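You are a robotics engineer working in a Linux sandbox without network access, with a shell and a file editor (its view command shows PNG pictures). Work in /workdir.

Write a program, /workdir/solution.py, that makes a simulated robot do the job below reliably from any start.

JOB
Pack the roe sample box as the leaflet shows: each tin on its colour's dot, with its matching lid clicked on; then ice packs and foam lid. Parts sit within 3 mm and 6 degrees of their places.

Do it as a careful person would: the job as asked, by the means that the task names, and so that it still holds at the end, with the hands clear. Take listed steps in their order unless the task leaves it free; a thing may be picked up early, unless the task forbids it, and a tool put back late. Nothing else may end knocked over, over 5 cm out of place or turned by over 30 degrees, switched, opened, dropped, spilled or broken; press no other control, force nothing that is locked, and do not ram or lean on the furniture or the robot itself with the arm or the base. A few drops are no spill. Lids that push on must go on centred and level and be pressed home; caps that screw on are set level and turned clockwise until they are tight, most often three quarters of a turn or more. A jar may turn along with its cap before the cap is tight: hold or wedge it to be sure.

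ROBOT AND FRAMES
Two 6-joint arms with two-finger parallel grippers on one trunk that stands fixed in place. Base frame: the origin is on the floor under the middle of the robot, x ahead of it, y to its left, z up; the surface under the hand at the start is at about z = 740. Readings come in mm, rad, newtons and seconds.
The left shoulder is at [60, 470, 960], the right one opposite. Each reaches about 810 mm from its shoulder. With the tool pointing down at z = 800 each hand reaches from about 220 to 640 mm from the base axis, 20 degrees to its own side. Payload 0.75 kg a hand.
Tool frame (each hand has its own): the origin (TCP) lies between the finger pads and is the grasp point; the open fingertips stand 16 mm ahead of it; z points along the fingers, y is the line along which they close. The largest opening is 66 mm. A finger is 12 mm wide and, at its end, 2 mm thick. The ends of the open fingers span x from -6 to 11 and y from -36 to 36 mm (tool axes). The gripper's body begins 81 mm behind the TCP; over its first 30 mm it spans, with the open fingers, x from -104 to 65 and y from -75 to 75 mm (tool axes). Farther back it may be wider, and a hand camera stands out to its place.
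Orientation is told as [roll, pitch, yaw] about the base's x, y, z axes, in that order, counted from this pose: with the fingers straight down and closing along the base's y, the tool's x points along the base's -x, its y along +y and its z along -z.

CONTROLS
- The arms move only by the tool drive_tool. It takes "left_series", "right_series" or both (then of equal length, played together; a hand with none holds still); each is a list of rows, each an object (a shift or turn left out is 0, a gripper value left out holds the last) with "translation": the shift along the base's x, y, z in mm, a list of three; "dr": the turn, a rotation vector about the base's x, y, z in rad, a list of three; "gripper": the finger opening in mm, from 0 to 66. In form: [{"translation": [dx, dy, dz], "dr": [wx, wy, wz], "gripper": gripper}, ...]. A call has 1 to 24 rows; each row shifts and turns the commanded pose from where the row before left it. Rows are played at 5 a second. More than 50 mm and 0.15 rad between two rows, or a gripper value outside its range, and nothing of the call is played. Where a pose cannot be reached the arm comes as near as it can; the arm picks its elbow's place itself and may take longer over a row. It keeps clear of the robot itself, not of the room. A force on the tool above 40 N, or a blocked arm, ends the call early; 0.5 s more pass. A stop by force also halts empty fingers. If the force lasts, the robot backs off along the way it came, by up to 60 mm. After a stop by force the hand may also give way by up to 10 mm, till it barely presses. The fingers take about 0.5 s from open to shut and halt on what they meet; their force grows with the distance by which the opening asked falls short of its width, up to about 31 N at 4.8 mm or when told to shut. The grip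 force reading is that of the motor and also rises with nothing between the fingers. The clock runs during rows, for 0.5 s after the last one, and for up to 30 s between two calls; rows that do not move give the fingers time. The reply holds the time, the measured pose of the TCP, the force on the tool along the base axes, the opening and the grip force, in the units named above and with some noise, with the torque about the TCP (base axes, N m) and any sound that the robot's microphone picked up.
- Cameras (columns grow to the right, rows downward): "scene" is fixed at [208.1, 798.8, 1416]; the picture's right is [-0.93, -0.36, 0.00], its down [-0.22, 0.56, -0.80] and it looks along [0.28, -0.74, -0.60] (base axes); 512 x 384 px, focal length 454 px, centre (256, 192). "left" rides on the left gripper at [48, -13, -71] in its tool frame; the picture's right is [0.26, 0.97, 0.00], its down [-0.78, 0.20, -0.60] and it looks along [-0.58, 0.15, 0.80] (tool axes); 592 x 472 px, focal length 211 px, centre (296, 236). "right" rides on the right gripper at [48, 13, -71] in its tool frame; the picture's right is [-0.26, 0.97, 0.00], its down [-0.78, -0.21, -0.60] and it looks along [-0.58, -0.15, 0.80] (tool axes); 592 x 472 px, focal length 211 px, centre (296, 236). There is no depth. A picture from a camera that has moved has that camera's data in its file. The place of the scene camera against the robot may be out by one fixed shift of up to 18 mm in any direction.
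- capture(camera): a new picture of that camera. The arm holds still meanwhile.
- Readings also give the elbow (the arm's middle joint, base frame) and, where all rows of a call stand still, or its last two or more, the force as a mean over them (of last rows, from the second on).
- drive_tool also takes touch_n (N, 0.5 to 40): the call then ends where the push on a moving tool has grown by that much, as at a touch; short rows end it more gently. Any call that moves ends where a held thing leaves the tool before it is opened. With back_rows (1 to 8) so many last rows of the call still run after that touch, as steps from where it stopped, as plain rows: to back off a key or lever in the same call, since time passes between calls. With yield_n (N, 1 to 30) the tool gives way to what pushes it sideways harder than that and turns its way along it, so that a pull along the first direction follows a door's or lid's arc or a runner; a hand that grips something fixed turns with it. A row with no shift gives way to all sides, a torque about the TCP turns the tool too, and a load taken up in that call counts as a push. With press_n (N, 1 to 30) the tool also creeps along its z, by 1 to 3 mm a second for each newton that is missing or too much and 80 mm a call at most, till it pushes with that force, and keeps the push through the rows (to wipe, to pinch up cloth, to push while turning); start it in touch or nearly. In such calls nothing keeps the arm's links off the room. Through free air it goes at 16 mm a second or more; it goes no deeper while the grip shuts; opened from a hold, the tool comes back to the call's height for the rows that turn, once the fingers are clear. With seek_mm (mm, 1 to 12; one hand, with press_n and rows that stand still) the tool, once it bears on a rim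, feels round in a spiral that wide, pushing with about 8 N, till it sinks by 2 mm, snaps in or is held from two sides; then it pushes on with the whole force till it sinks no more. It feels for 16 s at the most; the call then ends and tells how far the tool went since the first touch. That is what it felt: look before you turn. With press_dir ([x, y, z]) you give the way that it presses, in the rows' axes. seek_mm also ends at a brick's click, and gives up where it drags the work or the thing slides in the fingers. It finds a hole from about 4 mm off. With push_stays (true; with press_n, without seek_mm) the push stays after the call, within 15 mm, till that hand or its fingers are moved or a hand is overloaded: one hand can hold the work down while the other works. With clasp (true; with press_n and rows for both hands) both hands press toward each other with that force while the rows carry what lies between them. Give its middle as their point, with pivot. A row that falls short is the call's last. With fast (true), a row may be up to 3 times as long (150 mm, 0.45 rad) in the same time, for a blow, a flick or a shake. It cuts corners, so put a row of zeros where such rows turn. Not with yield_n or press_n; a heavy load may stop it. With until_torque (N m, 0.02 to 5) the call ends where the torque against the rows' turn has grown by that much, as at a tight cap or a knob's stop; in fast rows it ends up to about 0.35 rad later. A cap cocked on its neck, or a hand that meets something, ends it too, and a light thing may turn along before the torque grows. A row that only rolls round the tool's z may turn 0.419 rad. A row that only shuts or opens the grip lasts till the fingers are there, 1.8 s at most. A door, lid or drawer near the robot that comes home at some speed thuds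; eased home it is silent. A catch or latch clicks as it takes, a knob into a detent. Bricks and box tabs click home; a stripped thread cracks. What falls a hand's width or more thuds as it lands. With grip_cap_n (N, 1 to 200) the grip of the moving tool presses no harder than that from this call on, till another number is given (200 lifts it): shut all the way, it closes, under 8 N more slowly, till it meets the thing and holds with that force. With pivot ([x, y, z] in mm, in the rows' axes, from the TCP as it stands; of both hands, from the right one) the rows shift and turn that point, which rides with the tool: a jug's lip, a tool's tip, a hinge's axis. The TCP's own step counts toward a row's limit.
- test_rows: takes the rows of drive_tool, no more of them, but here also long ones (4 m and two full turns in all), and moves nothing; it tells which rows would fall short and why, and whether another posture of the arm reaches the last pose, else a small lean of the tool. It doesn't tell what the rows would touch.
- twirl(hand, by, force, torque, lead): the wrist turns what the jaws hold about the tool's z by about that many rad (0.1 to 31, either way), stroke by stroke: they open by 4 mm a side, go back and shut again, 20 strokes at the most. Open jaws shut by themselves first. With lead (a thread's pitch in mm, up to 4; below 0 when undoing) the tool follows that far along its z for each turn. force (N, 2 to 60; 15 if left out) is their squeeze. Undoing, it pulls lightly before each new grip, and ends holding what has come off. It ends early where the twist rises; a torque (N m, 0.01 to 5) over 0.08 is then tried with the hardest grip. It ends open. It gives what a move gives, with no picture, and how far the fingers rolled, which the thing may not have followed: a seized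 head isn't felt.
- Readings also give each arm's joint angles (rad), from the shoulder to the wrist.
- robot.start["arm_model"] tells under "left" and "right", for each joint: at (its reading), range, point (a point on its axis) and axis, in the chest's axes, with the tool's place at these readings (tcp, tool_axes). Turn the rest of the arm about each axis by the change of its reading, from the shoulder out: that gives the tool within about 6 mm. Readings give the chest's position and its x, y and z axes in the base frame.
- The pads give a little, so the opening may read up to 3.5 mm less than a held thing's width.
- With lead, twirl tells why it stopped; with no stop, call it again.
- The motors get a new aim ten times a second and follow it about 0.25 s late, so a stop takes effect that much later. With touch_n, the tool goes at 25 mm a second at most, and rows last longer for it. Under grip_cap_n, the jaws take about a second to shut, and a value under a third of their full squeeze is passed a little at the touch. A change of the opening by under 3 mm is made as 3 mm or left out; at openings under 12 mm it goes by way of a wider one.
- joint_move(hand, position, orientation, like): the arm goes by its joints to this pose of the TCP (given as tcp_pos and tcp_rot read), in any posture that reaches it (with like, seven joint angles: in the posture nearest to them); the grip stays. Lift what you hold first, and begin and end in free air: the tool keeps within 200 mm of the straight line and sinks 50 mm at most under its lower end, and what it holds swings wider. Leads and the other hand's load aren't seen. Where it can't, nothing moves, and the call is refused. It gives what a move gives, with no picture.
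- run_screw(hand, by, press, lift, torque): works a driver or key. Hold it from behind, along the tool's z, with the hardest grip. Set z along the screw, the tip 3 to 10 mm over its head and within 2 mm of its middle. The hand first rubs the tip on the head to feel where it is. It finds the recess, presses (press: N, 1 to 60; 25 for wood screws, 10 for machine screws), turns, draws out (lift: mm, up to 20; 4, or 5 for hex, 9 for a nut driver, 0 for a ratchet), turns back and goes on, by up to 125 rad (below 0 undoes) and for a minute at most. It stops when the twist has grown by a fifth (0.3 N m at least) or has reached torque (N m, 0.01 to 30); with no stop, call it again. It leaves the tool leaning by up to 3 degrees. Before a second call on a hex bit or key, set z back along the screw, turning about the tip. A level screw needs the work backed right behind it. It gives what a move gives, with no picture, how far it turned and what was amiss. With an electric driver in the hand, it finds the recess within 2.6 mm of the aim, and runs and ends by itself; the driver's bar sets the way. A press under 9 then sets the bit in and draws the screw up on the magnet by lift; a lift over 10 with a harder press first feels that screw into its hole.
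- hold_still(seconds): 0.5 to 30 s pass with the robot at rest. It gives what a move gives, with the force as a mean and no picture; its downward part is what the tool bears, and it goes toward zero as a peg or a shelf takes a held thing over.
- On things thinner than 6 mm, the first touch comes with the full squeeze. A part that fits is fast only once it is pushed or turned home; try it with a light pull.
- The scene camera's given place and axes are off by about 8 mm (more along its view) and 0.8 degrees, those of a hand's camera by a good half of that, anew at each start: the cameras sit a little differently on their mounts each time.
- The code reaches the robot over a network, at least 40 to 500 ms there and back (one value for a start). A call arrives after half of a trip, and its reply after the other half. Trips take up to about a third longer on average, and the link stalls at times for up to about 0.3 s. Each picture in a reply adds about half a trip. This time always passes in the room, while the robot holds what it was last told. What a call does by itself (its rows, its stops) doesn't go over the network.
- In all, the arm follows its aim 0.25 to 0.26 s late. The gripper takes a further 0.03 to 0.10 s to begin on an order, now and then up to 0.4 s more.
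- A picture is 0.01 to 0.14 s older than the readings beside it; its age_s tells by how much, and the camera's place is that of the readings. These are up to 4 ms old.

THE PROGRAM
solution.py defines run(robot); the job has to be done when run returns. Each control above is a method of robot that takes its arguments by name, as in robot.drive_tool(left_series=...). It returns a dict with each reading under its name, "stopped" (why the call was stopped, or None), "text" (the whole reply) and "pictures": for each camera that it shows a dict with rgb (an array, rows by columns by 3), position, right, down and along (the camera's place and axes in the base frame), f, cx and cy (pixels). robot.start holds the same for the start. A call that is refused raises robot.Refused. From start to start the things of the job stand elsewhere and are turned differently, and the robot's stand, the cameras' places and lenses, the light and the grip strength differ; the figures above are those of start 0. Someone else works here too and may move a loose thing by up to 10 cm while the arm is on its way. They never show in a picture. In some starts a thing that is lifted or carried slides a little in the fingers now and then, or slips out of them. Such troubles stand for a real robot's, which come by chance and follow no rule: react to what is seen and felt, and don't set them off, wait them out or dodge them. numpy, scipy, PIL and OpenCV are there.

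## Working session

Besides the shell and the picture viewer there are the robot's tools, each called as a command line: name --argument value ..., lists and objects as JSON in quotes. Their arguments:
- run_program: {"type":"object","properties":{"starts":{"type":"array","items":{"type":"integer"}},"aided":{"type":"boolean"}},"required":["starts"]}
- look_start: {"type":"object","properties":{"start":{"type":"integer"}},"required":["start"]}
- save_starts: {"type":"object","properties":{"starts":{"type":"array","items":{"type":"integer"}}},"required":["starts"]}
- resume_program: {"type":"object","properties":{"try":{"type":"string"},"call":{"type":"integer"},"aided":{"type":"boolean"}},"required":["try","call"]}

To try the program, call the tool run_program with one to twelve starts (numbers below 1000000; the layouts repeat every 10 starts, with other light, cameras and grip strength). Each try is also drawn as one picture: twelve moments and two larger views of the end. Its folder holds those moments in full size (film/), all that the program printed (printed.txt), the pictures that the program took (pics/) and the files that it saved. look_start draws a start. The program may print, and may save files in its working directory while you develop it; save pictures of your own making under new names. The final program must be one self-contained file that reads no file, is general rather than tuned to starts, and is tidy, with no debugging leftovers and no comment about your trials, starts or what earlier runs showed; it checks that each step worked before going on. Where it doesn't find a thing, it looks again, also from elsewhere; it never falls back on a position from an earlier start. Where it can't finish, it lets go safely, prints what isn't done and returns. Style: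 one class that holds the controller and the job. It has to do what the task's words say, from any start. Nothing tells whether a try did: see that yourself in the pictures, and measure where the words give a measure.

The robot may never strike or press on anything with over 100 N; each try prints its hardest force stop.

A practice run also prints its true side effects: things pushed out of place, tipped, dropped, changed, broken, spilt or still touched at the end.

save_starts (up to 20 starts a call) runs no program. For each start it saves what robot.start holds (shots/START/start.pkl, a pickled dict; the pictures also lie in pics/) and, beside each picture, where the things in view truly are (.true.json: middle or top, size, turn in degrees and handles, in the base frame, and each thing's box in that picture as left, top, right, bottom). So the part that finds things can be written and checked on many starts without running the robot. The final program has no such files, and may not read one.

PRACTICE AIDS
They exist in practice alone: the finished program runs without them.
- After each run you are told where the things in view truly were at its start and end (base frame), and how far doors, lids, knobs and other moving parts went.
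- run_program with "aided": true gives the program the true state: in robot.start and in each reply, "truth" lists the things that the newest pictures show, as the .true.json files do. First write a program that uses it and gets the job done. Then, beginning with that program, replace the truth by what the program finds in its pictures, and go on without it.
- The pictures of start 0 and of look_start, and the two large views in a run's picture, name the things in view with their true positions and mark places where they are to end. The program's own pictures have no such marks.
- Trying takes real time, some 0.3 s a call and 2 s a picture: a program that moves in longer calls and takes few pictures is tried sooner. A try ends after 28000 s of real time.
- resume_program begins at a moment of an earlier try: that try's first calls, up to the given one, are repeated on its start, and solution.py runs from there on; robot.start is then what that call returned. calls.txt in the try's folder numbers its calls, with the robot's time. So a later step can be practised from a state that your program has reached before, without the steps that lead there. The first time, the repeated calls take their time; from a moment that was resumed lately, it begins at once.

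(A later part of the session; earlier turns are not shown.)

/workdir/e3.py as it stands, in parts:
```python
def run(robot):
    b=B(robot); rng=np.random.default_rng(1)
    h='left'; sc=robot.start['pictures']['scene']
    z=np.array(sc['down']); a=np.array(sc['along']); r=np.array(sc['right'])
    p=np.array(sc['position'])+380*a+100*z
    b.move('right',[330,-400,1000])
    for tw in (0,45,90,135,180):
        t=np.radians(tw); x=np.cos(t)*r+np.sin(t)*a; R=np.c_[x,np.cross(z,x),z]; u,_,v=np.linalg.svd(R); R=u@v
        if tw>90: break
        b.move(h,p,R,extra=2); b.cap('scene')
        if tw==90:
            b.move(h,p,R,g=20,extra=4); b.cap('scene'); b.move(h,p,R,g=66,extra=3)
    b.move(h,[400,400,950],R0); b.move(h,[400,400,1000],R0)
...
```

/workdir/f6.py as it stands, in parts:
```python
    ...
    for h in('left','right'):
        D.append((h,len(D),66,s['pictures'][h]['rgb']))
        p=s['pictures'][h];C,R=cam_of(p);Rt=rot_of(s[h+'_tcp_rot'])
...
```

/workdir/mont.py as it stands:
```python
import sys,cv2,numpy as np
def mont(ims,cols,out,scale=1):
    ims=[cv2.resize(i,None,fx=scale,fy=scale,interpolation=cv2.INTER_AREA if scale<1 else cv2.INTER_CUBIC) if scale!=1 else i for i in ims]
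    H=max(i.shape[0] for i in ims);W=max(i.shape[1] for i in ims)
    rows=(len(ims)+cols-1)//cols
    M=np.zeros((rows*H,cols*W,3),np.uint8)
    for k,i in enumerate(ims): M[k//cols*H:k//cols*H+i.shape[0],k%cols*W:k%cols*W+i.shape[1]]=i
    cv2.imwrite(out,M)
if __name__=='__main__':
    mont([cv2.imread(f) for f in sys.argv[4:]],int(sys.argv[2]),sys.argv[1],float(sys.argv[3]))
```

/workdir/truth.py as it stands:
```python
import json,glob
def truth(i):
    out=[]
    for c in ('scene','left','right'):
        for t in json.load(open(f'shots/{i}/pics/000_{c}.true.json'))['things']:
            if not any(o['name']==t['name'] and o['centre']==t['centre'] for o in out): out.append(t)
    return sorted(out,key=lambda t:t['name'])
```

View /workdir/v/m.png

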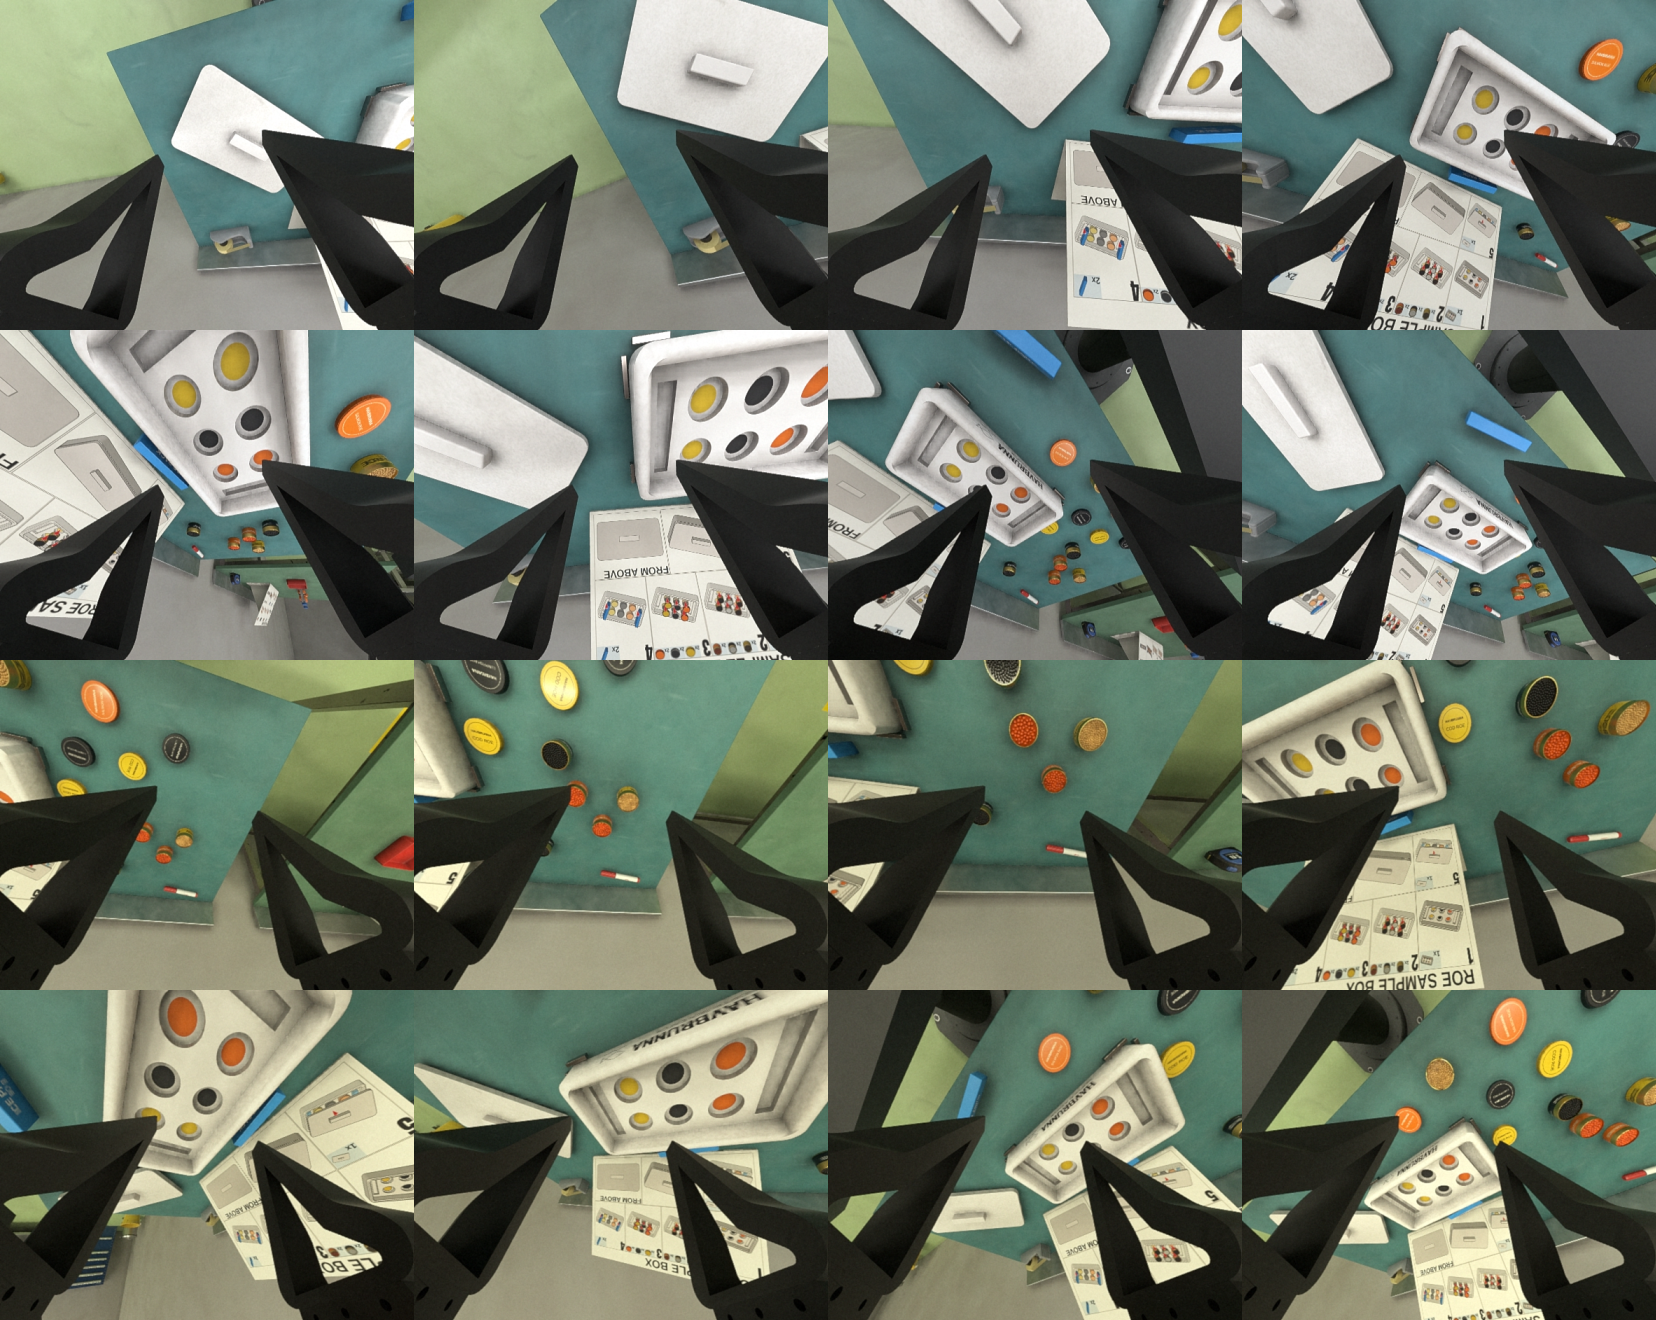

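```bash
cd /workdir; mkdir -p src; cat > src/a_head.py <<'E'
"""Pack the roe sample box: tins, their lids, the ice packs, the foam lid.

Lengths are in mm, angles in rad. A pose is a 4 x 4 matrix. A thing's own frame
stands in the middle of its underside, with x along its length.
"""
from types import SimpleNamespace as Record

import cv2
import numpy as np
from scipy.spatial.transform import Rotation

HANDS = ("left", "right")
UPPER_ARM, FOREARM, HAND_LENGTH = np.array([60.0, 0.0, 300.0]), 300.0, 199.7
TOOL_DOWN = np.diag([-1.0, 1.0, -1.0, 1.0])
FLANGE = np.array([[0.0, 0.0, 1.0], [0.0, 1.0, 0.0], [-1.0, 0.0, 0.0]])
TIP = 16.0                      # the fingertips stand this far ahead of the TCP
WIDE = 66.0                     # largest opening

# The table's level defines the height in the world frame; the arms are calibrated to it.
TABLE = 740.0
# Half length, half width and height.
SIZE = {"tin": (23.0, 23.0, 34.0), "lid": (26.5, 26.5, 12.0), "pack": (60.0, 10.0, 40.0),
        "cover": (163.0, 93.0, 22.0), "box": (163.0, 93.0, 62.0)}
ROUND = ("tin", "lid")
BOX_WALL, BOX_FLOOR, BOX_DECK = 15.0, 18.0, 30.0
POCKETS = [(x, y) for x in (-70.0, 0.0, 70.0) for y in (-35.0, 35.0)]
POCKET_RADIUS, DOT_RADIUS = 23.8, 15.85
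SLOTS, SLOT_SIZE = (-130.0, 130.0), (10.8, 60.8)
HANDLE = (40.0, 10.0, 44.0)     # of the foam lid ("cover")

# Grid of the views from above.
CELL, GRID_X, GRID_Y = 2.5, (170.0, 900.0), (-900.0, 700.0)


def turn(axis, angle):
    return Rotation.from_rotvec(np.eye(3)["xyz".index(axis)] * angle).as_matrix()


def pose(position=(0, 0, 0), rotation=np.eye(3)):
    matrix = np.eye(4)
    matrix[:3, :3], matrix[:3, 3] = rotation, position
    return matrix


def inverse(matrix):
    return pose(-matrix[:3, :3].T @ matrix[:3, 3], matrix[:3, :3].T)


def carry(matrix, points):
    return np.asarray(points, float) @ matrix[:3, :3].T + matrix[:3, 3]


def nudge(matrix, step):
    """The pose shifted by step[:3] and turned about its own origin by step[3:] (world axes)."""
    return pose(matrix[:3, 3] + step[:3], Rotation.from_rotvec(step[3:]).as_matrix() @ matrix[:3, :3])


def between(start, end):
    """The step that nudges start to end."""
    return np.r_[end[:3, 3] - start[:3, 3], Rotation.from_matrix(end[:3, :3] @ start[:3, :3].T).as_rotvec()]


def heading(matrix):
    return np.arctan2(matrix[1, 0], matrix[0, 0])


def lean(matrix):
    return np.arccos(np.clip(matrix[2, 2], -1, 1))


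def wrap(angle, period=2 * np.pi):
    return (angle + period / 2) % period - period / 2


def ring(x, y, z, radius, count=48):
    """Points on a level circle, each with its tangent (six columns)."""
    a = np.arange(count) * 2 * np.pi / count
    return np.c_[x + radius * np.cos(a), y + radius * np.sin(a), z + 0 * a, -np.sin(a), np.cos(a), 0 * a]


def line(start, end, count, inset=0.0):
    """Points on a straight edge, each with its tangent (six columns)."""
    start, end = np.array(start, float), np.array(end, float)
    length = np.linalg.norm(end - start)
    along = np.linspace(inset, length - inset, count)[:, None] / length
    return np.c_[start + along * (end - start), np.tile((end - start) / length, (count, 1))]


def corners(a, b, z):
    return np.array([[a, b, z], [-a, b, z], [-a, -b, z], [a, -b, z]], float)

E
cat > src/b_see.py <<'E'
    # ------------------------------------------------------------------ the arms' geometry

    def links(self, hand, joints):
        """Origin and axes of each link, from the trunk to the tool."""
        point, axes = self.shoulder[hand], np.eye(3)
        frames = [(point, axes)]
        for k, (axis, angle) in enumerate(zip("zyyxyx", joints - np.array([0, 0, np.pi / 2, 0, 0, 0]))):
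            if k == 2:
                point = point + axes @ UPPER_ARM
            elif k == 3:
                point = point + FOREARM * axes[:, 0]
            axes = axes @ turn(axis, angle)
            frames.append((point, axes))
        return frames

    def forward(self, hand, joints):
        point, axes = self.links(hand, joints)[-1]
        return pose(point + HAND_LENGTH * axes[:, 0], axes @ FLANGE)

    def joints_for(self, hand, tool):
        """Joint angles, elbow up, for one tool pose or a stack of them."""
        wrist = tool[..., :3, 3] - HAND_LENGTH * tool[..., :3, 2] - self.shoulder[hand]
        upper, kink = np.linalg.norm(UPPER_ARM), np.arctan2(UPPER_ARM[0], UPPER_ARM[2])
        waist = np.arctan2(wrist[..., 1], wrist[..., 0])
        bend = np.arccos(np.clip(((wrist ** 2).sum(-1) - upper ** 2 - FOREARM ** 2) / (2 * upper * FOREARM), -1, 1))
        lift = (np.arctan2(np.hypot(wrist[..., 0], wrist[..., 1]), wrist[..., 2])
                - np.arctan2(FOREARM * np.sin(bend), upper + FOREARM * np.cos(bend)))
        forearm = Rotation.from_euler("ZY", np.stack([waist, lift + bend - np.pi / 2], -1)).as_matrix()
        m = np.swapaxes(forearm, -1, -2) @ tool[..., :3, :3] @ FLANGE.T
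        return np.stack([waist, lift - kink, bend + kink, np.arctan2(m[..., 1, 0], -m[..., 2, 0]),
                         np.arccos(np.clip(m[..., 0, 0], -1, 1)), np.arctan2(m[..., 0, 1], m[..., 0, 2])], -1)

    # ------------------------------------------------------------------ calibration
    # One Kalman filter holds, for each arm, small errors of its links and joints and a local
    # remainder, and also a shift of the box. They explain how the truth differs from the readings.

    def start_calibration(self):
        links = np.tile([3.0, 3.0, 3.0, 0.008, 0.008, 0.008], 7)
        joints = np.outer([0.02, 0.02, 0.025, 0.04, 0.04, 0.04], [1.0, 0.15, 0.15]).ravel()
        self.remainder = np.array([0.7, 0.7, 0.7, 0.002, 0.002, 0.002])
        arm = np.r_[links, joints, self.remainder]
        self.part = {hand: slice(k * len(arm), (k + 1) * len(arm)) for k, hand in enumerate(HANDS)}
        self.spread = np.diag(np.r_[arm, arm, 40.0, 40.0, 0.2] ** 2)
        self.errors = np.zeros(len(self.spread))
        self.last_sight = {}

    def sensitivity(self, hand, read, point):
        """How each error of the arm shifts and turns what rides on the tool, at a point."""
        joints = self.joints_for(hand, read)
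        frames = self.links(hand, joints)

        def free(origin, axes):
            return np.block([[axes, np.cross(axes.T, point - origin).T], [np.zeros((3, 3)), axes]])

        columns = [free(*frame) for frame in frames]
        for frame, axis, angle in zip(frames[1:], (5, 4, 4, 3, 4, 3), joints):
            columns.append(np.outer(free(*frame)[:, axis], [1, np.sin(angle), np.cos(angle)]))
        return np.hstack(columns + [free(read[:3, 3], np.eye(3))])

    def true_pose(self, hand, read):
        return nudge(read, self.sensitivity(hand, read, read[:3, 3]) @ self.errors[self.part[hand]])

    def read_pose(self, hand, true):
        read = true
        for _ in range(4):
            read = nudge(read, between(self.true_pose(hand, read), true))
        return read

    def tool(self, hand):
        return self.true_pose(hand, self.read[hand])

    def box_pose(self):
        return nudge(self.box_found, np.r_[self.errors[-3:-1], 0, 0, 0, self.errors[-1]])

    def aim_view(self, view):
        """Give a picture its camera's true pose. The local remainder fades as the hand moves on."""
        if view.hand in self.last_sight:
            step = between(self.last_sight[view.hand], view.read)
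            keep = np.exp(-(np.linalg.norm(step[:3]) + 200 * np.linalg.norm(step[3:])) / 150)
            local = np.arange(self.part[view.hand].stop - 6, self.part[view.hand].stop)
            self.errors[local] *= keep
            self.spread[local] *= keep
            self.spread[:, local] *= keep
            self.spread[local, local] += (1 - keep ** 2) * self.remainder ** 2
        self.last_sight[view.hand] = view.read
        view.camera = self.true_pose(view.hand, view.read) @ self.mount[view.hand]

    def sight(self, view, kind, guess, reaches, start=None, hidden=None):
        """Fit the box, or a thing that stands level, allowing for the doubt about the camera's pose."""
        effect = np.zeros((6, len(self.errors)))
        effect[:, self.part[view.hand]] = -self.sensitivity(view.hand, view.read, guess[:3, 3])
        if kind == "box":
            effect[[0, 1, 5], [-3, -2, -1]] = 1
            own = np.array([0.1, 0.1, 0.1, 0.0007, 0.0007, 0.0007])
        else:
            own = np.array([30, 30, 0.6, 0.006, 0.006, 0.3])
        prior = effect @ self.spread @ effect.T + np.diag(own ** 2)
        fit = self.fit(view, kind, guess, prior, reaches, start, hidden)
        fit.effect = effect
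        return fit

    def learn(self, view, fit):
        """Take a good fit into the calibration; gives the thing's pose under the new one."""
        seen = inverse(view.camera) @ fit.pose
        gain = self.spread @ fit.effect.T @ np.linalg.inv(fit.prior)
        self.errors += gain @ fit.step
        self.spread -= gain @ (fit.prior - fit.spread) @ gain.T
        view.camera = self.true_pose(view.hand, view.read) @ self.mount[view.hand]
        return view.camera @ seen

    # ------------------------------------------------------------------ pictures

    def make_view(self, hand, picture):
        given = self.camera_pose(picture)
        self.read[hand] = given @ inverse(self.given_mount[hand])
        return Record(hand=hand, rgb=picture["rgb"].astype(np.float32) * self.balance[hand], read=self.read[hand],
                      opening=self.opening[hand], f=picture["f"], camera=given,
                      centre=np.array([picture["cx"], picture["cy"]]) - 0.5)

    @staticmethod
    def camera_pose(picture):
        axes = np.array([picture["right"], picture["down"], picture["along"]]).T
        return pose(picture["position"], Rotation.from_matrix(axes).as_matrix())

    @staticmethod
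    def project(view, points):
        seen = carry(inverse(view.camera), points)
        return seen[..., :2] / np.maximum(seen[..., 2:], 1.0) * view.f + view.centre

    @staticmethod
    def sample(image, pixels, outside=0):
        pixels = np.clip(pixels, -9, 9999).astype(np.float32).reshape(len(pixels), -1, 2)
        return cv2.remap(image, pixels, None, cv2.INTER_LINEAR, borderMode=cv2.BORDER_CONSTANT, borderValue=outside)

    def from_above(self, view, mask, height, outside=0):
        """A mask of the picture, laid on the grid at a height."""
        return self.sample(mask.astype(np.float32), self.project(view, self.grid + [0, 0, height]), outside)

    @staticmethod
    def colours(view):
        """Masks of the table, of blue plastic and of white foam."""
        red, green, blue = cv2.split(cv2.GaussianBlur(view.rgb, (0, 0), 0.7) + 4)
        blues = (blue > 1.27 * green) & (blue > 1.5 * red)
        table = (red < 0.8 * green) & (blue > 0.82 * green) & ~blues
        level = np.median(green[table]) if table.sum() > 500 else 90.0
        return table, blues, (np.minimum(red, blue) > 0.85 * green) & (green > 0.85 * red) & (green > 1.15 * level)

    def colour_at(self, view, place, radius, hidden):
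        """The colour of a disc: of roe, of a lid or of a dot."""
        points = np.vstack([ring(0, 0, 0, r * radius, 24)[:, :3] for r in (0.25, 0.45, 0.65, 0.8)])
        pixels = self.project(view, carry(place, points))
        shown = self.sample(hidden, pixels, 1)[:, 0] == 0
        if shown.sum() < 20:
            return None
        red, green, blue = np.median(self.sample(view.rgb, pixels[shown])[:, 0], 0) + 4
        if red - blue < 0.27 * red:
            return "black"
        return "orange" if green - blue < 0.46 * (red - blue) else "yellow"

    def cover_up(self, view, solids=(), margin=3):
        """Mask of what the fingers and some solids, given as (kind, pose), hide in a picture."""
        mask = np.zeros(view.rgb.shape[:2], np.uint8)
        tool = view.camera @ inverse(self.mount[view.hand])
        for side in (-1, 1):
            top, tip, end, inner = self.project(view, carry(tool, self.finger(side, view.opening)))
            far = [a + 2000 * (b - a) / np.linalg.norm(b - a) for a, b in ((end, inner), (tip, top))]
            cv2.fillPoly(mask, [np.array([tip, end] + far).round().astype(np.int32)], 1)
        for kind, place in solids:
            a, b, height = SIZE[kind]
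            foot = ring(0, 0, 0, a, 24)[:, :3] if kind in ROUND else corners(a, b, 0)
            seen = carry(inverse(view.camera) @ place, np.vstack([foot, foot + [0, 0, height]]))
            front, behind = seen[seen[:, 2] >= 5], seen[seen[:, 2] < 5]
            if len(front):
                share = (front[:, None, 2:] - 5) / (front[:, None, 2:] - behind[None, :, 2:])
                cuts = (front[:, None] + share * (behind[None] - front[:, None])).reshape(-1, 3)
                seen = np.vstack([front, cuts])
                pixels = seen[:, :2] / seen[:, 2:] * view.f + view.centre
                cv2.fillConvexPoly(mask, cv2.convexHull(pixels.round().astype(np.int32)), 1)
        return cv2.dilate(mask, np.ones((2 * margin + 1,) * 2, np.uint8))

    # ------------------------------------------------------------------ outlines and their fit

    @staticmethod
    def finger(side, opening):
        """Four points on a finger's outline: outer edge, both ends of the tip, inner edge."""
        points = np.array([[13.3, 18.6, -24.0], [4.8, 2.46, 16.0], [-4.8, 0.07, 15.75], [-22.5, 4.87, -34.0]])
        return (points + [0, opening / 2, 0]) * [1, side, 1]

    def outline(self, kind, eye):
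        """The edges of a thing that show from a point, in its own frame."""
        if kind == "fingers":
            edges = []
            for side in (-1, 1):
                top, tip, end, inner = self.finger(side, WIDE)
                mine = [line(top, tip, 20, 3), line(tip - [0, 2.32 * side, 0], end, 8, 2), line(end, inner, 20, 3)]
                edges.append(np.vstack(mine) * [1, 1, 1, side, side, side])
            return np.vstack(edges)
        a, b, height = SIZE[kind]
        if kind in ROUND:
            top, foot = ring(0, 0, height, a, 72), ring(0, 0, 0, a, 72)
            facing = (top[:, :2] * (eye[:2] - top[:, :2])).sum(1) > 0
            edges = [top[~facing], foot[facing]]
            distance = np.hypot(*eye[:2])
            for side in (-1, 1) if distance > 1.3 * a else ():
                angle = np.arctan2(eye[1], eye[0]) + side * np.arccos(a / distance)
                x, y = a * np.cos(angle), a * np.sin(angle)
                edges.append(line((x, y, 0), (x, y, height), int(height / 4), 2) * [1, 1, 1, 1, 1, side])
            return np.vstack(edges)
        if kind == "pack":
            return self.block_outline(a, b, 0, height, eye, 2)
        if kind == "cover":
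            return self.block_outline(a, b, 10, height, eye, 22)
        return self.box_outline(eye)

    @staticmethod
    def block_outline(a, b, low, high, eye, inset):
        top, foot = corners(a, b, high), corners(a, b, low)
        facing = [eye[1] > b, eye[0] < -a, eye[1] < -b, eye[0] > a]
        edges = []
        for k in range(4):
            level = foot if facing[k] else top
            edges.append(line(level[k], level[(k + 1) % 4], 14 if k % 2 else 30, inset))
            if facing[k] != facing[k - 1] and inset < 5:
                edges.append(line(foot[k], top[k], 12, inset) * [1, 1, 1, 1, 1, -1 if facing[k] else 1])
        return np.vstack(edges)

    def box_outline(self, eye):
        a, b, height = SIZE["box"]

        def through(edges, level):
            share = (level - edges[:, 2:3]) / (eye[2] - edges[:, 2:3])
            return edges[:, :2] + share * (eye[:2] - edges[:, :2])

        inside = []
        for x, y in POCKETS:
            dot = ring(x, y, BOX_FLOOR + 0.7, DOT_RADIUS, 36)
            inside.append(dot[np.hypot(*(through(dot, BOX_DECK) - [x, y]).T) < POCKET_RADIUS - 2])
            inside.append(ring(x, y, BOX_DECK, POCKET_RADIUS))
        for x in SLOTS:
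            rim = corners(*SLOT_SIZE, BOX_DECK) + [x, 0, 0]
            inside += [line(rim[k - 1], rim[k], 6 if k % 2 else 24, 3) for k in range(4)]
        inside = np.vstack(inside)
        inside = inside[(abs(through(inside, height)) < [a - BOX_WALL - 2, b - BOX_WALL - 2]).all(1)]
        rim = corners(a, b, height)
        facing = [eye[0] > a, eye[1] > b, eye[0] < -a, eye[1] < -b]
        return np.vstack([inside] + [line(rim[k - 1], rim[k], 50 if k % 2 else 30, 20) for k in range(4)
                                     if not facing[k]])

    def find_edges(self, image, pixels, normals, reach):
        """Offset and strength of the best edge across each point. In a mask, only edges that rise outward."""
        offsets = np.arange(-reach - 1, reach + 1.01, 0.5)
        profile = self.sample(image, pixels[:, None] + offsets[:, None] * normals[:, None])
        slope = profile[:, 2:] - profile[:, :-2]
        if slope.ndim == 3:
            slope = np.linalg.norm(slope, axis=2)
        offsets, inner = offsets[2:-2], slope[:, 1:-1]
        peaks = (inner >= slope[:, :-2]) & (inner > slope[:, 2:])
        best = np.argmax(np.sqrt(np.maximum(inner, 0)) * peaks * np.exp(-0.5 * (offsets / reach) ** 2), 1)
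        rows = np.arange(len(pixels))
        before, peak, after = (slope[rows, best + k] for k in range(3))
        shift = np.clip(0.5 * (before - after) / np.minimum(before - 2 * peak + after, -1e-6), -1, 1)
        return offsets[best] + 0.5 * shift, peak * peaks[rows, best]

    def fit(self, view, kind, guess, prior, reaches, start=None, hidden=None):
        """Fit a thing's outline to a picture's edges, from coarse to fine.

        The search begins at start, or at the guess; prior is the covariance of the step from the guess.
        Wide searches go by view.backdrop where there is one: a mask that is low on the thing.
        """
        hidden = self.cover_up(view) if hidden is None else hidden
        backdrop = getattr(view, "backdrop", None) if kind != "box" else None
        weight = np.linalg.inv(prior)
        step = between(guess, guess if start is None else start)
        result = Record(prior=prior, spread=prior, share=0.0, count=0, shown=0.0)
        for reach in reaches:
            place = nudge(guess, step)
            edges = self.outline(kind, carry(inverse(place), view.camera[:3, 3]))
            points = carry(place, edges[:, :3])
            pixels = self.project(view, points)
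            along = self.project(view, points + 0.1 * edges[:, 3:] @ place[:3, :3].T) - pixels
            normals = np.c_[-along[:, 1], along[:, 0]] / (np.linalg.norm(along, axis=1, keepdims=True) + 1e-9)
            shown = ((pixels > reach + 2) & (pixels < np.array(hidden.shape[::-1]) - reach - 3)).all(1)
            shown &= (self.sample(hidden, pixels, 1)[:, 0] == 0) & (carry(inverse(view.camera), points)[:, 2] > 15)
            if shown.sum() < 12:
                result.share, result.count = 0.0, 0
                break
            points, pixels, normals = points[shown], pixels[shown], normals[shown]
            image = backdrop if backdrop is not None and reach > 2 else view.rgb
            offsets, strength = self.find_edges(image, pixels, normals, reach)
            strong = strength > 8
            slopes = np.stack([((self.project(view, points + move) - pixels) * normals).sum(1) / size
                               for move, size in [(0.01 * e, 0.01) for e in np.eye(3)]
                               + [(1e-4 * np.cross(e, points - place[:3, 3]), 1e-4) for e in np.eye(3)]], 1)
            change, noise = np.zeros(6), max(0.6, 0.35 * reach)
            for scale in (reach, reach / 2, reach / 4, reach / 4, reach / 6, reach / 6):
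                trust = strong / (1 + ((offsets - slopes @ change) / max(scale, 0.4)) ** 2) ** 2 / noise ** 2
                spread = np.linalg.inv(slopes.T * trust @ slopes + weight)
                change = spread @ (slopes.T * trust @ offsets - weight @ step)
            step = step + change
            good = strong & (abs(offsets - slopes @ change) < 0.6)
            result.spread, result.share, result.count, result.shown = spread, good.mean(), good.sum(), shown.mean()
            result.pixels, result.good = pixels, good
        result.step, result.pose, result.surprise = step, nudge(guess, step), np.sqrt(step @ weight @ step)
        return result

    # ------------------------------------------------------------------ finding things

    def calibrate_camera(self, hand, views):
        """White balance, and the camera's true place on the hand, by the open fingers' outline."""
        pixels = np.vstack([view.rgb[::4, ::4].reshape(-1, 3) for view in views])
        pixels = pixels[pixels.max(1) < 250]
        white = np.median(pixels[pixels.min(1) > np.percentile(pixels.min(1), 96)], 0)
        self.balance[hand] = (white.mean() / white).astype(np.float32)
        for view in views:
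            view.rgb = view.rgb * self.balance[hand]
        stack = np.stack([view.rgb for view in views])
        bright = np.sort(stack.max(3), 0)[-2]
        blend = Record(**{**vars(views[0]), "camera": self.given_mount[hand], "rgb": stack.mean(0),
                          "backdrop": cv2.GaussianBlur(4 * np.clip(bright, 60, 100), (0, 0), 1.0)})
        about_camera = np.eye(6)
        about_camera[:3, 3:] = np.cross(np.eye(3), -blend.camera[:3, 3]).T
        prior = about_camera @ np.diag(np.r_[[8.0] * 3, [0.006] * 3] ** 2) @ about_camera.T
        fit = self.fit(blend, "fingers", np.eye(4), prior, (45, 30, 15, 8, 4, 2, 2), hidden=0 * bright.astype(np.uint8))
        self.mount[hand] = inverse(fit.pose) @ self.given_mount[hand]
        return fit.share > 0.6

    def disc(self, inner, outer):
        steps = np.arange(-int(outer / CELL) - 1, int(outer / CELL) + 2) * CELL
        radius = np.hypot(*np.meshgrid(steps, steps))
        kernel = ((radius >= inner) & (radius <= outer)).astype(np.float32)
        return kernel / kernel.sum()

    def spot_box(self, view):
        """The box's rough pose by its six dots, and how clearly they show (0 to 6)."""
        high, low = view.rgb.max(2) + 4, view.rgb.min(2) + 4
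        pale = (low > 0.72 * high) & (low > 0.4 * np.percentile(low, 98))
        shown = self.cover_up(view) == 0
        dotted = ~pale & shown & (view.rgb[..., 0] > 0.7 * view.rgb[..., 1])
        dots = (cv2.filter2D(self.from_above(view, dotted, TABLE + BOX_FLOOR), -1, self.disc(0, 13))
                * cv2.filter2D(self.from_above(view, pale, TABLE + BOX_FLOOR), -1, self.disc(21, 38)) ** 2)
        dots = cv2.GaussianBlur(dots, (0, 0), 1.0)
        best = (0.0, np.eye(4))
        for angle in np.radians(np.arange(-135, -44, 2)):
            shifts = (np.array(POCKETS) @ turn("z", angle)[:2, :2].T / CELL).round().astype(int)
            score = sum(np.roll(dots, tuple(-shift), (0, 1)) for shift in shifts)
            cell = np.unravel_index(score.argmax(), score.shape)
            if score[cell] > best[0]:
                best = (score[cell], pose(self.grid[cell] + [0, 0, TABLE], turn("z", angle)))
        return best

    def sight_box(self, view, start=None, solids=()):
        """Calibrate the arm by the box, if enough of it shows."""
        hidden = self.cover_up(view, solids)
        fits = [self.sight(view, "box", self.box_pose(), reaches, start, hidden)
                for reaches in ((10, 7, 4, 3, 2, 1.5), (4, 2, 1.5))]
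        fit = max(fits, key=lambda one: one.count)
        if fit.count < 50 or fit.share < 0.5 or fit.surprise > 8:
            return False
        self.learn(view, fit)
        return True

    def spot_things(self, view, solids=()):
        """The tins, lids and ice packs that stand on the table in a picture."""
        table, blue, _ = self.colours(view)
        hidden = self.cover_up(view, [("box", self.box_pose()), *solids])
        shown = hidden == 0
        self.bare |= self.from_above(view, table & shown, TABLE) > 0.5
        eye = view.camera[:3, 3]
        steep = np.linalg.norm(self.grid[..., :2] - eye[:2], axis=2) < 1.5 * (eye[2] - TABLE)
        found = []

        def try_fit(kind, guess, backdrop):
            view.backdrop = cv2.GaussianBlur(255 * backdrop.astype(np.float32), (0, 0), 0.8)
            span = np.clip(6 * view.f / np.linalg.norm(eye - guess[:3, 3]), 4, 14)
            fit = self.sight(view, kind, guess, (round(span), round(span * 0.7), 3, 2, 1.5), hidden=hidden)
            fit.kind = kind
            if fit.share > 0.6 and fit.shown > 0.55 and fit.surprise < 5:
                found.append(fit)

        solid = ~table & ~blue & shown
        for kind in ROUND:
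            radius, _, height = SIZE[kind]
            foot = np.minimum(*(self.from_above(view, solid | ~shown, TABLE + z, 1) for z in (0, height)))
            top, open_top = (self.from_above(view, mask, TABLE + height) for mask in (solid, shown))
            around = np.maximum(*(self.from_above(view, ~solid & shown, TABLE + z) for z in (0, height)))
            filled = cv2.filter2D(foot, -1, self.disc(0, radius - 1))
            score = filled + cv2.filter2D(around, -1, self.disc(radius + 1, radius + 7))
            score *= (filled > 0.8) & (cv2.filter2D(top * open_top, -1, self.disc(0, radius)) > 0.55) & steep
            for cell in np.argwhere((score > 1.4) & (score == cv2.dilate(score, np.ones((21, 21))))):
                try_fit(kind, pose(self.grid[tuple(cell)] + [0, 0, TABLE]), ~solid)
        foot = (self.from_above(view, blue & shown, TABLE + SIZE["pack"][2])
                * self.from_above(view, blue | ~shown, TABLE, 1) > 0.5) & steep
        count, labels = cv2.connectedComponents(cv2.morphologyEx(foot.astype(np.uint8), cv2.MORPH_CLOSE, np.ones((3, 3))))
        for label in range(1, count):
            cells = self.grid[labels == label][:, :2].astype(np.float32)
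            middle, sides, angle = cv2.minAreaRect(cells)
            if 95 < max(sides) < 150 and 10 < min(sides) < 45:
                angle = np.radians(angle + (90 if sides[1] > sides[0] else 0))
                try_fit("pack", pose([*middle, TABLE], turn("z", angle)), ~blue)
        view.backdrop = None
        best = []
        for fit in sorted(found, key=lambda one: 0.05 * one.surprise - one.share):
            if all(np.linalg.norm(fit.pose[:2, 3] - other.pose[:2, 3]) > 28 for other in best):
                top = fit.pose @ pose([0, 0, SIZE[fit.kind][2]])
                fit.colour = self.colour_at(view, top, 20, hidden) if fit.kind in ROUND else "blue"
                best.append(fit)
        return best

E
cat > t1.py <<'E'
import sys,pickle,time
from truth import truth
from mont import mont
src=open('src/a_head.py').read()+'''
class P:
    def __init__(self,start):
        self.shoulder={h:np.array(start["chest position"])+start["arm_model"][h]["point"][1] for h in HANDS}
        self.read={h:pose(start[h+"_tcp_pos"],Rotation.from_euler("xyz",start[h+"_tcp_rot"]).as_matrix())@TOOL_DOWN for h in HANDS}
        self.given_mount={h:inverse(self.read[h])@self.camera_pose(start["pictures"][h]) for h in HANDS}
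        self.mount=dict(self.given_mount);self.opening={h:66 for h in HANDS};self.balance={h:np.ones(3,np.float32) for h in HANDS}
        x,y=np.meshgrid(np.arange(*GRID_X,CELL),np.arange(*GRID_Y,CELL),indexing="ij");self.grid=np.dstack([x,y,0*x]);self.bare=np.zeros(x.shape,bool)
        self.start_calibration()
'''+open('src/b_see.py').read()
exec(compile(src,'src','exec'))
np.set_printoptions(suppress=True,linewidth=200,precision=2)
def prep(n,verbose=False):
    st,log=pickle.load(open(f'runs/006_start{n}/log.pkl','rb'));p=P(st)
    V=[p.make_view(d['hand'],d['pictures'][d['hand']]) for d in log if d['tag']=='cap']
    for h in HANDS: ok=p.calibrate_camera(h,[v for v in V if v.hand==h]); verbose and print(h,ok,between(p.given_mount[h],p.mount[h]),p.balance[h])
    for v in V: p.aim_view(v); v.score=p.spot_box(v)[0]
    p.box_found=p.spot_box(max(V,key=lambda v:v.score))[1];s=''
    for v in sorted(V,key=lambda v:-v.score):
        p.aim_view(v);sc,g=p.spot_box(v)
        ok=p.sight_box(v,g if sc>1.5 and np.linalg.norm(between(g,p.box_pose()))<50 else None);s+='%s%.1f%s '%(v.hand[0],v.score,'+' if ok else '-')
    verbose and print(s,p.box_pose()[:3,3],np.degrees(heading(p.box_pose())))
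    return p,V
if __name__=='__main__':
  for n in map(int,sys.argv[1:]):
    t=time.time();p,V=prep(n,True);T=truth(n);tb=[t for t in T if 'sample' in t['name']][0]
    G=pose(tb['centre'][:2]+[740],turn('z',-np.pi/2))@inverse(p.box_pose());seen={};t1=time.time()
    for k,v in enumerate(V):
        p.aim_view(v)
        for f in p.spot_things(v):
            c=(G@f.pose)[:3,3];m=min(T,key=lambda t:np.hypot(*(c[:2]-t['centre'][:2])));e=c-(m['centre'][:2]+[740])
            nm={'tin':f.colour and f.colour+' roe tin','lid':f.colour and f.colour+' tin lid','pack':'small ice pack'}[f.kind]
            if nm!=m['name'] or np.hypot(*e[:2])>12: print('  BAD',k,nm,m['name'],c,e,round(f.share,2),round(f.shown,2),round(f.surprise,1))
            else: seen.setdefault(T.index(m),[]).append(np.linalg.norm(e))
    print(n,' '.join('%s%d:%.0f'%(t['name'].split()[-1][0],len(seen.get(i,[])),max(seen.get(i,[99]))) for i,t in enumerate(T) if 'foam' not in t['name']),round(t1-t,1),round(time.time()-t1,1))
E
python3 t1.py 0 1 2 3 4 5 16 17 18 19
```

```text
left True [-6.78 -1.64  1.35 -0.    0.    0.  ] [1.01 0.99 1.  ]
right True [-12.    -1.91  12.7   -0.    -0.    -0.  ] [1.   0.99 1.01]
r5.5+ l5.4+ l4.6+ r4.6+ l4.6+ r4.6+ r4.4+ l3.1+ r2.5+ r2.4+ l2.1+ l1.0- r0.9- r0.8- l0.7- l0.5-  [ 493.2  -102.01  740.  ] -89.9555341290458
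  BAD 3 black tin lid black roe tin [580.9  147.37 740.08] [ 9.9  22.37  0.08] 0.77 0.55 0.1
  BAD 6 black tin lid black roe tin [535.87 250.53 739.88] [17.87 21.53 -0.12] 0.68 1.0 0.3
  BAD 6 orange tin lid orange roe tin [639.38 242.98 739.61] [29.38 20.98 -0.39] 0.65 1.0 0.4
  BAD 7 black tin lid black roe tin [595.38 151.99 740.02] [24.38 26.99  0.02] 0.63 0.69 0.2
  BAD 9 black tin lid black roe tin [582.59  95.18 737.93] [ 11.59 -29.82  -2.07] 0.63 0.79 1.0
  BAD 12 black tin lid black roe tin [586.81 127.96 738.78] [15.81  2.96 -1.22] 0.62 1.0 1.1
  BAD 15 black tin lid black roe tin [594.49 119.06 739.85] [23.49 -5.94 -0.15] 0.64 1.0 0.2
0 t3:6 t1:4 l1:2 l2:3 t6:9 t5:5 l4:7 l5:7 p5:6 p2:6 t2:4 t1:1 l5:4 l4:6 3.8 4.2
left True [-10.97  -0.54   7.3    0.    -0.    -0.  ] [0.92 0.99 1.11]
right True [-4.94 -0.27  0.55 -0.    0.    0.01] [0.96 0.99 1.06]
r5.5+ r5.2+ l5.1+ r5.1+ l4.7+ l4.1+ r3.9+ r3.0+ l2.4+ r1.6+ l1.5- r1.3+ l1.1- l1.1+ r0.8- l0.7-  [ 496.82 -152.89  740.  ] -90.15535456125446
  BAD 3 black tin lid black roe tin [668.13 156.79 739.8 ] [19.13 22.79 -0.2 ] 0.62 1.0 0.2
  BAD 5 orange tin lid orange roe tin [516.46  89.2  739.57] [12.46 29.2  -0.43] 0.72 0.6 0.4
  BAD 7 orange tin lid orange roe tin [526.21  81.39 739.87] [22.21 21.39 -0.13] 0.78 0.63 0.3
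  BAD 7 black tin lid black roe tin [410.95 122.31 740.  ] [ 6.95 20.31 -0.  ] 0.66 0.83 0.1
  BAD 10 black tin lid black roe tin [656.22 117.86 740.05] [  7.22 -16.14   0.05] 0.69 0.67 0.2
  BAD 11 black tin lid black roe tin [396.6   95.5  739.98] [-7.4  -6.5  -0.02] 0.73 0.63 0.0
  BAD 12 orange tin lid orange roe tin [511.93  55.68 738.  ] [ 7.93 -4.32 -2.  ] 0.78 1.0 1.8
1 t4:5 t2:6 l1:2 l3:2 t5:9 t6:5 l1:3 l0:99 p1:1 p1:2 t6:8 t2:1 l5:8 l8:8 3.7 4.0
left True [-3.39  2.75  8.78  0.    0.    0.  ] [0.97 0.99 1.04]
right True [-3.02  1.54 -3.94 -0.   -0.    0.  ] [0.97 1.   1.04]
l5.3+ l5.0+ r4.7+ r4.6+ r4.6+ l4.3+ r3.9+ r3.4+ r2.9+ l2.9+ l1.6+ r0.9+ l0.9- l0.8- r0.7- l0.4-  [545.06 -48.86 740.  ] -89.82748365504187
  BAD 4 orange tin lid orange roe tin [553.82 204.65 739.74] [12.82 32.65 -0.26] 0.81 0.62 0.3
2 t1:2 t0:99 l3:7 l5:6 t3:9 t5:7 l2:4 l5:5 p3:3 p7:7 t5:6 t6:8 l2:3 l4:6 3.5 4.0
left True [-3.34  0.69  0.67  0.    0.    0.  ] [0.94 0.95 1.13]
right True [-1.42 -1.81  5.53  0.    0.   -0.  ] [0.99 1.   1.01]
l5.5+ r5.1+ l5.1+ r4.7+ l4.6+ l4.4+ r4.4+ r4.1+ r3.4+ l3.3+ r1.4+ l1.1- r0.9- r0.8- l0.6- l0.4-  [491.43  -1.33 740.  ] -90.12939484105765
  BAD 6 black tin lid black roe tin [511.23 362.15 740.06] [16.23 31.15  0.06] 0.6 1.0 0.3
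3 t1:3 t0:99 l1:3 l1:3 t3:7 t5:11 l1:4 l3:4 p1:1 p1:6 t5:8 t0:99 l4:5 l3:7 3.5 4.3
left True [-4.27  1.35  4.38 -0.    0.   -0.  ] [0.95 1.   1.06]
right True [-3.64 -7.17  5.5  -0.   -0.    0.  ] [0.97 0.99 1.04]
r5.3+ r5.3+ l4.5+ r3.9+ r3.3+ r3.2+ l2.3+ l2.0+ r1.9+ r1.7+ l1.7+ l1.6- l1.3- l1.3- r0.7- l0.7-  [ 496.89 -299.52  740.  ] -90.11482554896078
  BAD 3 yellow tin lid orange tin lid [359.03 237.57 739.88] [-0.97  6.57 -0.12] 0.93 0.72 0.2
  BAD 3 black tin lid black roe tin [ 668.09 -266.48  739.69] [ 21.09 -11.48  -0.31] 0.71 1.0 0.3
  BAD 4 black tin lid black roe tin [606.11 145.96 738.72] [16.11 30.96 -1.28] 0.71 1.0 0.7
  BAD 6 yellow tin lid orange tin lid [360.97 236.12 740.6 ] [0.97 5.12 0.6 ] 0.92 1.0 0.4
  BAD 6 black tin lid black roe tin [614.17 127.11 740.34] [24.17 12.11  0.34] 0.81 0.55 0.4
  BAD 9 black tin lid black roe tin [603.33  95.51 738.57] [ 13.33 -19.49  -1.43] 0.61 0.72 0.4
  BAD 10 black tin lid black roe tin [595.58  83.2  727.61] [  5.58 -31.8  -12.39] 0.81 0.86 3.3
  BAD 15 yellow tin lid orange tin lid [362.64 229.46 738.51] [ 2.64 -1.54 -1.49] 0.92 1.0 0.9
  BAD 15 black tin lid black roe tin [614.46 107.1  739.84] [24.46 -7.9  -0.16] 0.67 1.0 0.2
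4 t1:5 t1:3 l7:9 l1:2 t5:7 t10:7 l1:5 l0:99 p3:3 p1:1 t3:4 t6:11 l2:4 l9:5 3.8 4.4
left True [ 4.19 -1.09 -8.6  -0.   -0.    0.  ] [0.98 1.   1.03]
right True [2.01 1.47 1.29 0.   0.   0.  ] [0.94 0.99 1.09]
r5.6+ r5.1+ l4.7+ r4.6+ r4.6+ l3.7+ l3.2+ l3.0+ r3.0+ r2.2+ r2.0+ l1.5- l1.3- l1.3+ l1.3- r1.2+  [ 537.87 -146.1   740.  ] -89.9920912429358
  BAD 3 orange roe tin orange tin lid [455.42  62.17 740.13] [ -2.58 -10.83   0.13] 0.61 0.56 0.2
  BAD 3 black tin lid black roe tin [649.93 128.77 739.76] [16.93 20.77 -0.24] 0.6 1.0 0.2
  BAD 3 black tin lid black roe tin [738.16 241.8  740.31] [23.16 28.8   0.31] 0.62 1.0 0.5
  BAD 4 yellow tin lid orange tin lid [335.64 184.6  740.81] [-2.36  5.6   0.81] 0.97 0.95 0.6
  BAD 4 black tin lid black roe tin [656.13 137.19 739.34] [23.13 29.19 -0.66] 0.74 1.0 0.5
  BAD 5 orange tin lid orange roe tin [569.73 142.05 738.03] [17.73 37.05 -1.97] 0.74 1.0 1.4
  BAD 6 black tin lid black roe tin [660.08 119.48 740.54] [27.08 11.48  0.54] 0.82 0.63 0.5
  BAD 6 yellow tin lid yellow roe tin [577.4  335.69 739.22] [24.4  31.69 -0.78] 0.71 1.0 0.6
  BAD 10 black tin lid black roe tin [639.61  86.7  739.08] [  6.61 -21.3   -0.92] 0.63 1.0 0.4
  BAD 15 yellow tin lid orange tin lid [462.01  68.68 739.88] [ 4.01 -4.32 -0.12] 0.9 1.0 0.2
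  BAD 15 black tin lid black roe tin [660.66 100.67 739.76] [27.66 -7.33 -0.24] 0.8 0.77 0.2
5 t0:99 t0:99 l4:6 l3:3 t8:9 t11:10 l5:6 l6:5 p3:5 p7:5 t4:6 t6:6 l3:8 l8:7 4.0 4.6
left True [-2.09  0.62  2.58  0.   -0.    0.  ] [0.91 1.   1.1 ]
right True [-5.16 -0.48 -0.13 -0.    0.    0.  ] [0.99 0.99 1.02]
l5.1+ l4.9+ r4.7+ r4.4+ l4.0+ r4.0+ r3.9+ r3.5+ r3.3+ l2.8+ l2.7+ l1.5- l1.4- r1.2- l1.1- r1.0-  [544.37 -52.38 740.  ] -90.25499899541313
  BAD 4 yellow tin lid yellow roe tin [564.37 235.64 738.78] [13.37 38.64 -1.22] 0.88 1.0 0.9
  BAD 6 black tin lid black roe tin [672.98 235.73 740.22] [27.98 19.73  0.22] 0.65 1.0 0.3
  BAD 8 yellow tin lid orange tin lid [388.96 152.03 739.07] [ 0.96 -3.97 -0.93] 0.88 1.0 0.4
16 t1:3 t0:99 l5:11 l4:7 t3:7 t1:5 l2:4 l2:6 p5:5 p4:5 t3:9 t5:8 l0:99 l0:99 3.9 4.4
left True [ 1.06  1.35 -4.03  0.    0.01 -0.01] [0.96 1.   1.04]
right True [ 1.6   0.92 -1.83 -0.    0.    0.  ] [0.96 0.99 1.06]
r5.4+ l5.2+ r4.9+ r4.7+ r4.6+ l4.5+ l4.2+ l4.0+ r4.0+ l3.5+ r2.6+ l1.7- r1.6+ l1.6- l1.5- r1.0-  [500.11 -56.57 740.  ] -90.74629949703815
  BAD 3 yellow tin lid orange tin lid [374.2  265.78 740.45] [-0.8   5.78  0.45] 1.0 1.0 0.4
  BAD 3 black tin lid black roe tin [697.35 166.59 740.24] [19.35 22.59  0.24] 0.79 1.0 0.3
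  BAD 6 yellow tin lid orange tin lid [376.18 264.87 740.02] [1.18 4.87 0.02] 0.98 0.71 0.2
  BAD 6 yellow tin lid orange tin lid [426.99 184.6  740.41] [1.99 3.6  0.41] 0.96 0.96 0.4
  BAD 6 black tin lid black roe tin [711.4  157.55 739.95] [33.4  13.55 -0.05] 0.68 0.64 0.1
  BAD 8 black roe tin black roe tin [510.83 153.22 740.24] [  6.83 -12.78   0.24] 0.7 0.57 0.3
  BAD 12 black tin lid black roe tin [708.56 148.52 737.43] [30.56  4.52 -2.57] 0.74 1.0 2.1
17 t1:3 t2:6 l4:6 l1:2 t5:7 t3:7 l2:2 l4:4 p2:6 p3:5 t3:6 t2:3 l0:99 l5:6 3.8 4.2
left True [ 1.28 -4.66 -5.78 -0.    0.01 -0.  ] [0.96 1.   1.05]
right True [-2.84 -3.45  1.54 -0.   -0.01  0.  ] [0.92 1.   1.09]
r5.6+ l5.4+ r5.4+ r5.2+ l4.8+ l4.5+ r4.1+ l3.4+ l3.1+ r3.0+ r2.4+ l1.7- r1.6+ l1.4- r1.2- l1.1-  [502.27 -95.75 740.  ] -89.57877171480033
  BAD 9 black tin lid black roe tin [796.5  303.14 741.2 ] [25.5  -7.86  1.2 ] 0.85 0.78 0.6
  BAD 10 yellow tin lid orange tin lid [511.53 112.76 740.2 ] [ 0.53 -3.24  0.2 ] 0.89 0.56 0.2
  BAD 10 yellow tin lid yellow roe tin [682.43 296.96 739.75] [ 6.43 -2.04 -0.25] 0.67 0.71 0.2
18 t1:7 t5:11 l1:3 l3:4 t5:9 t3:9 l2:5 l6:6 p2:2 p5:4 t2:6 t3:5 l1:2 l6:8 3.9 4.3
left True [ 0.12  1.65 -1.94 -0.    0.    0.  ] [0.98 0.98 1.04]
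right True [-2.86  1.37 -0.    0.   -0.   -0.01] [1.02 0.98 1.  ]
r5.3+ r4.4+ r4.3+ l4.1+ l4.0+ r3.8+ l3.8+ l3.7+ r2.7+ r1.7+ l1.4- l1.3- r0.9- l0.8- l0.8+ r0.7-  [ 547.12 -151.62  740.  ] -89.7164537141243
  BAD 4 black tin lid black roe tin [621.01 120.24 739.57] [18.01 23.24 -0.43] 0.67 1.0 0.4
  BAD 7 black tin lid black roe tin [628.52 119.22 740.43] [25.52 22.22  0.43] 0.69 1.0 0.4
  BAD 8 black tin lid black roe tin [729.62 343.94 740.85] [30.62 -6.06  0.85] 0.68 1.0 0.4
  BAD 9 black tin lid black roe tin [621.68  69.8  737.94] [ 18.68 -27.2   -2.06] 0.61 0.76 0.9
  BAD 10 black tin lid black roe tin [607.14  75.33 738.55] [  4.14 -21.67  -1.45] 0.6 1.0 0.7
  BAD 11 orange tin lid orange roe tin [434.2  107.02 739.94] [-0.8  -3.98 -0.06] 0.63 1.0 0.1
  BAD 12 black tin lid orange tin lid [352.38   1.03 740.51] [-1.62 -1.97  0.51] 0.97 0.85 0.5
  BAD 13 black tin lid black roe tin [633.6  104.98 738.73] [30.6   7.98 -1.27] 0.63 1.0 1.0
  BAD 14 black tin lid black roe tin [627.43 101.42 739.61] [24.43  4.42 -0.39] 0.67 1.0 0.3
  BAD 15 yellow tin lid yellow roe tin [708.21  62.82 739.99] [ 33.21 -12.18  -0.01] 0.79 0.86 0.3
  BAD 15 black tin lid black roe tin [623.88  91.23 740.19] [20.88 -5.77  0.19] 0.73 0.86 0.2
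19 t1:6 t1:3 l3:5 l4:4 t6:6 t5:9 l6:5 l5:6 p4:4 p3:7 t4:7 t7:6 l2:4 l11:6 3.7 4.7
```

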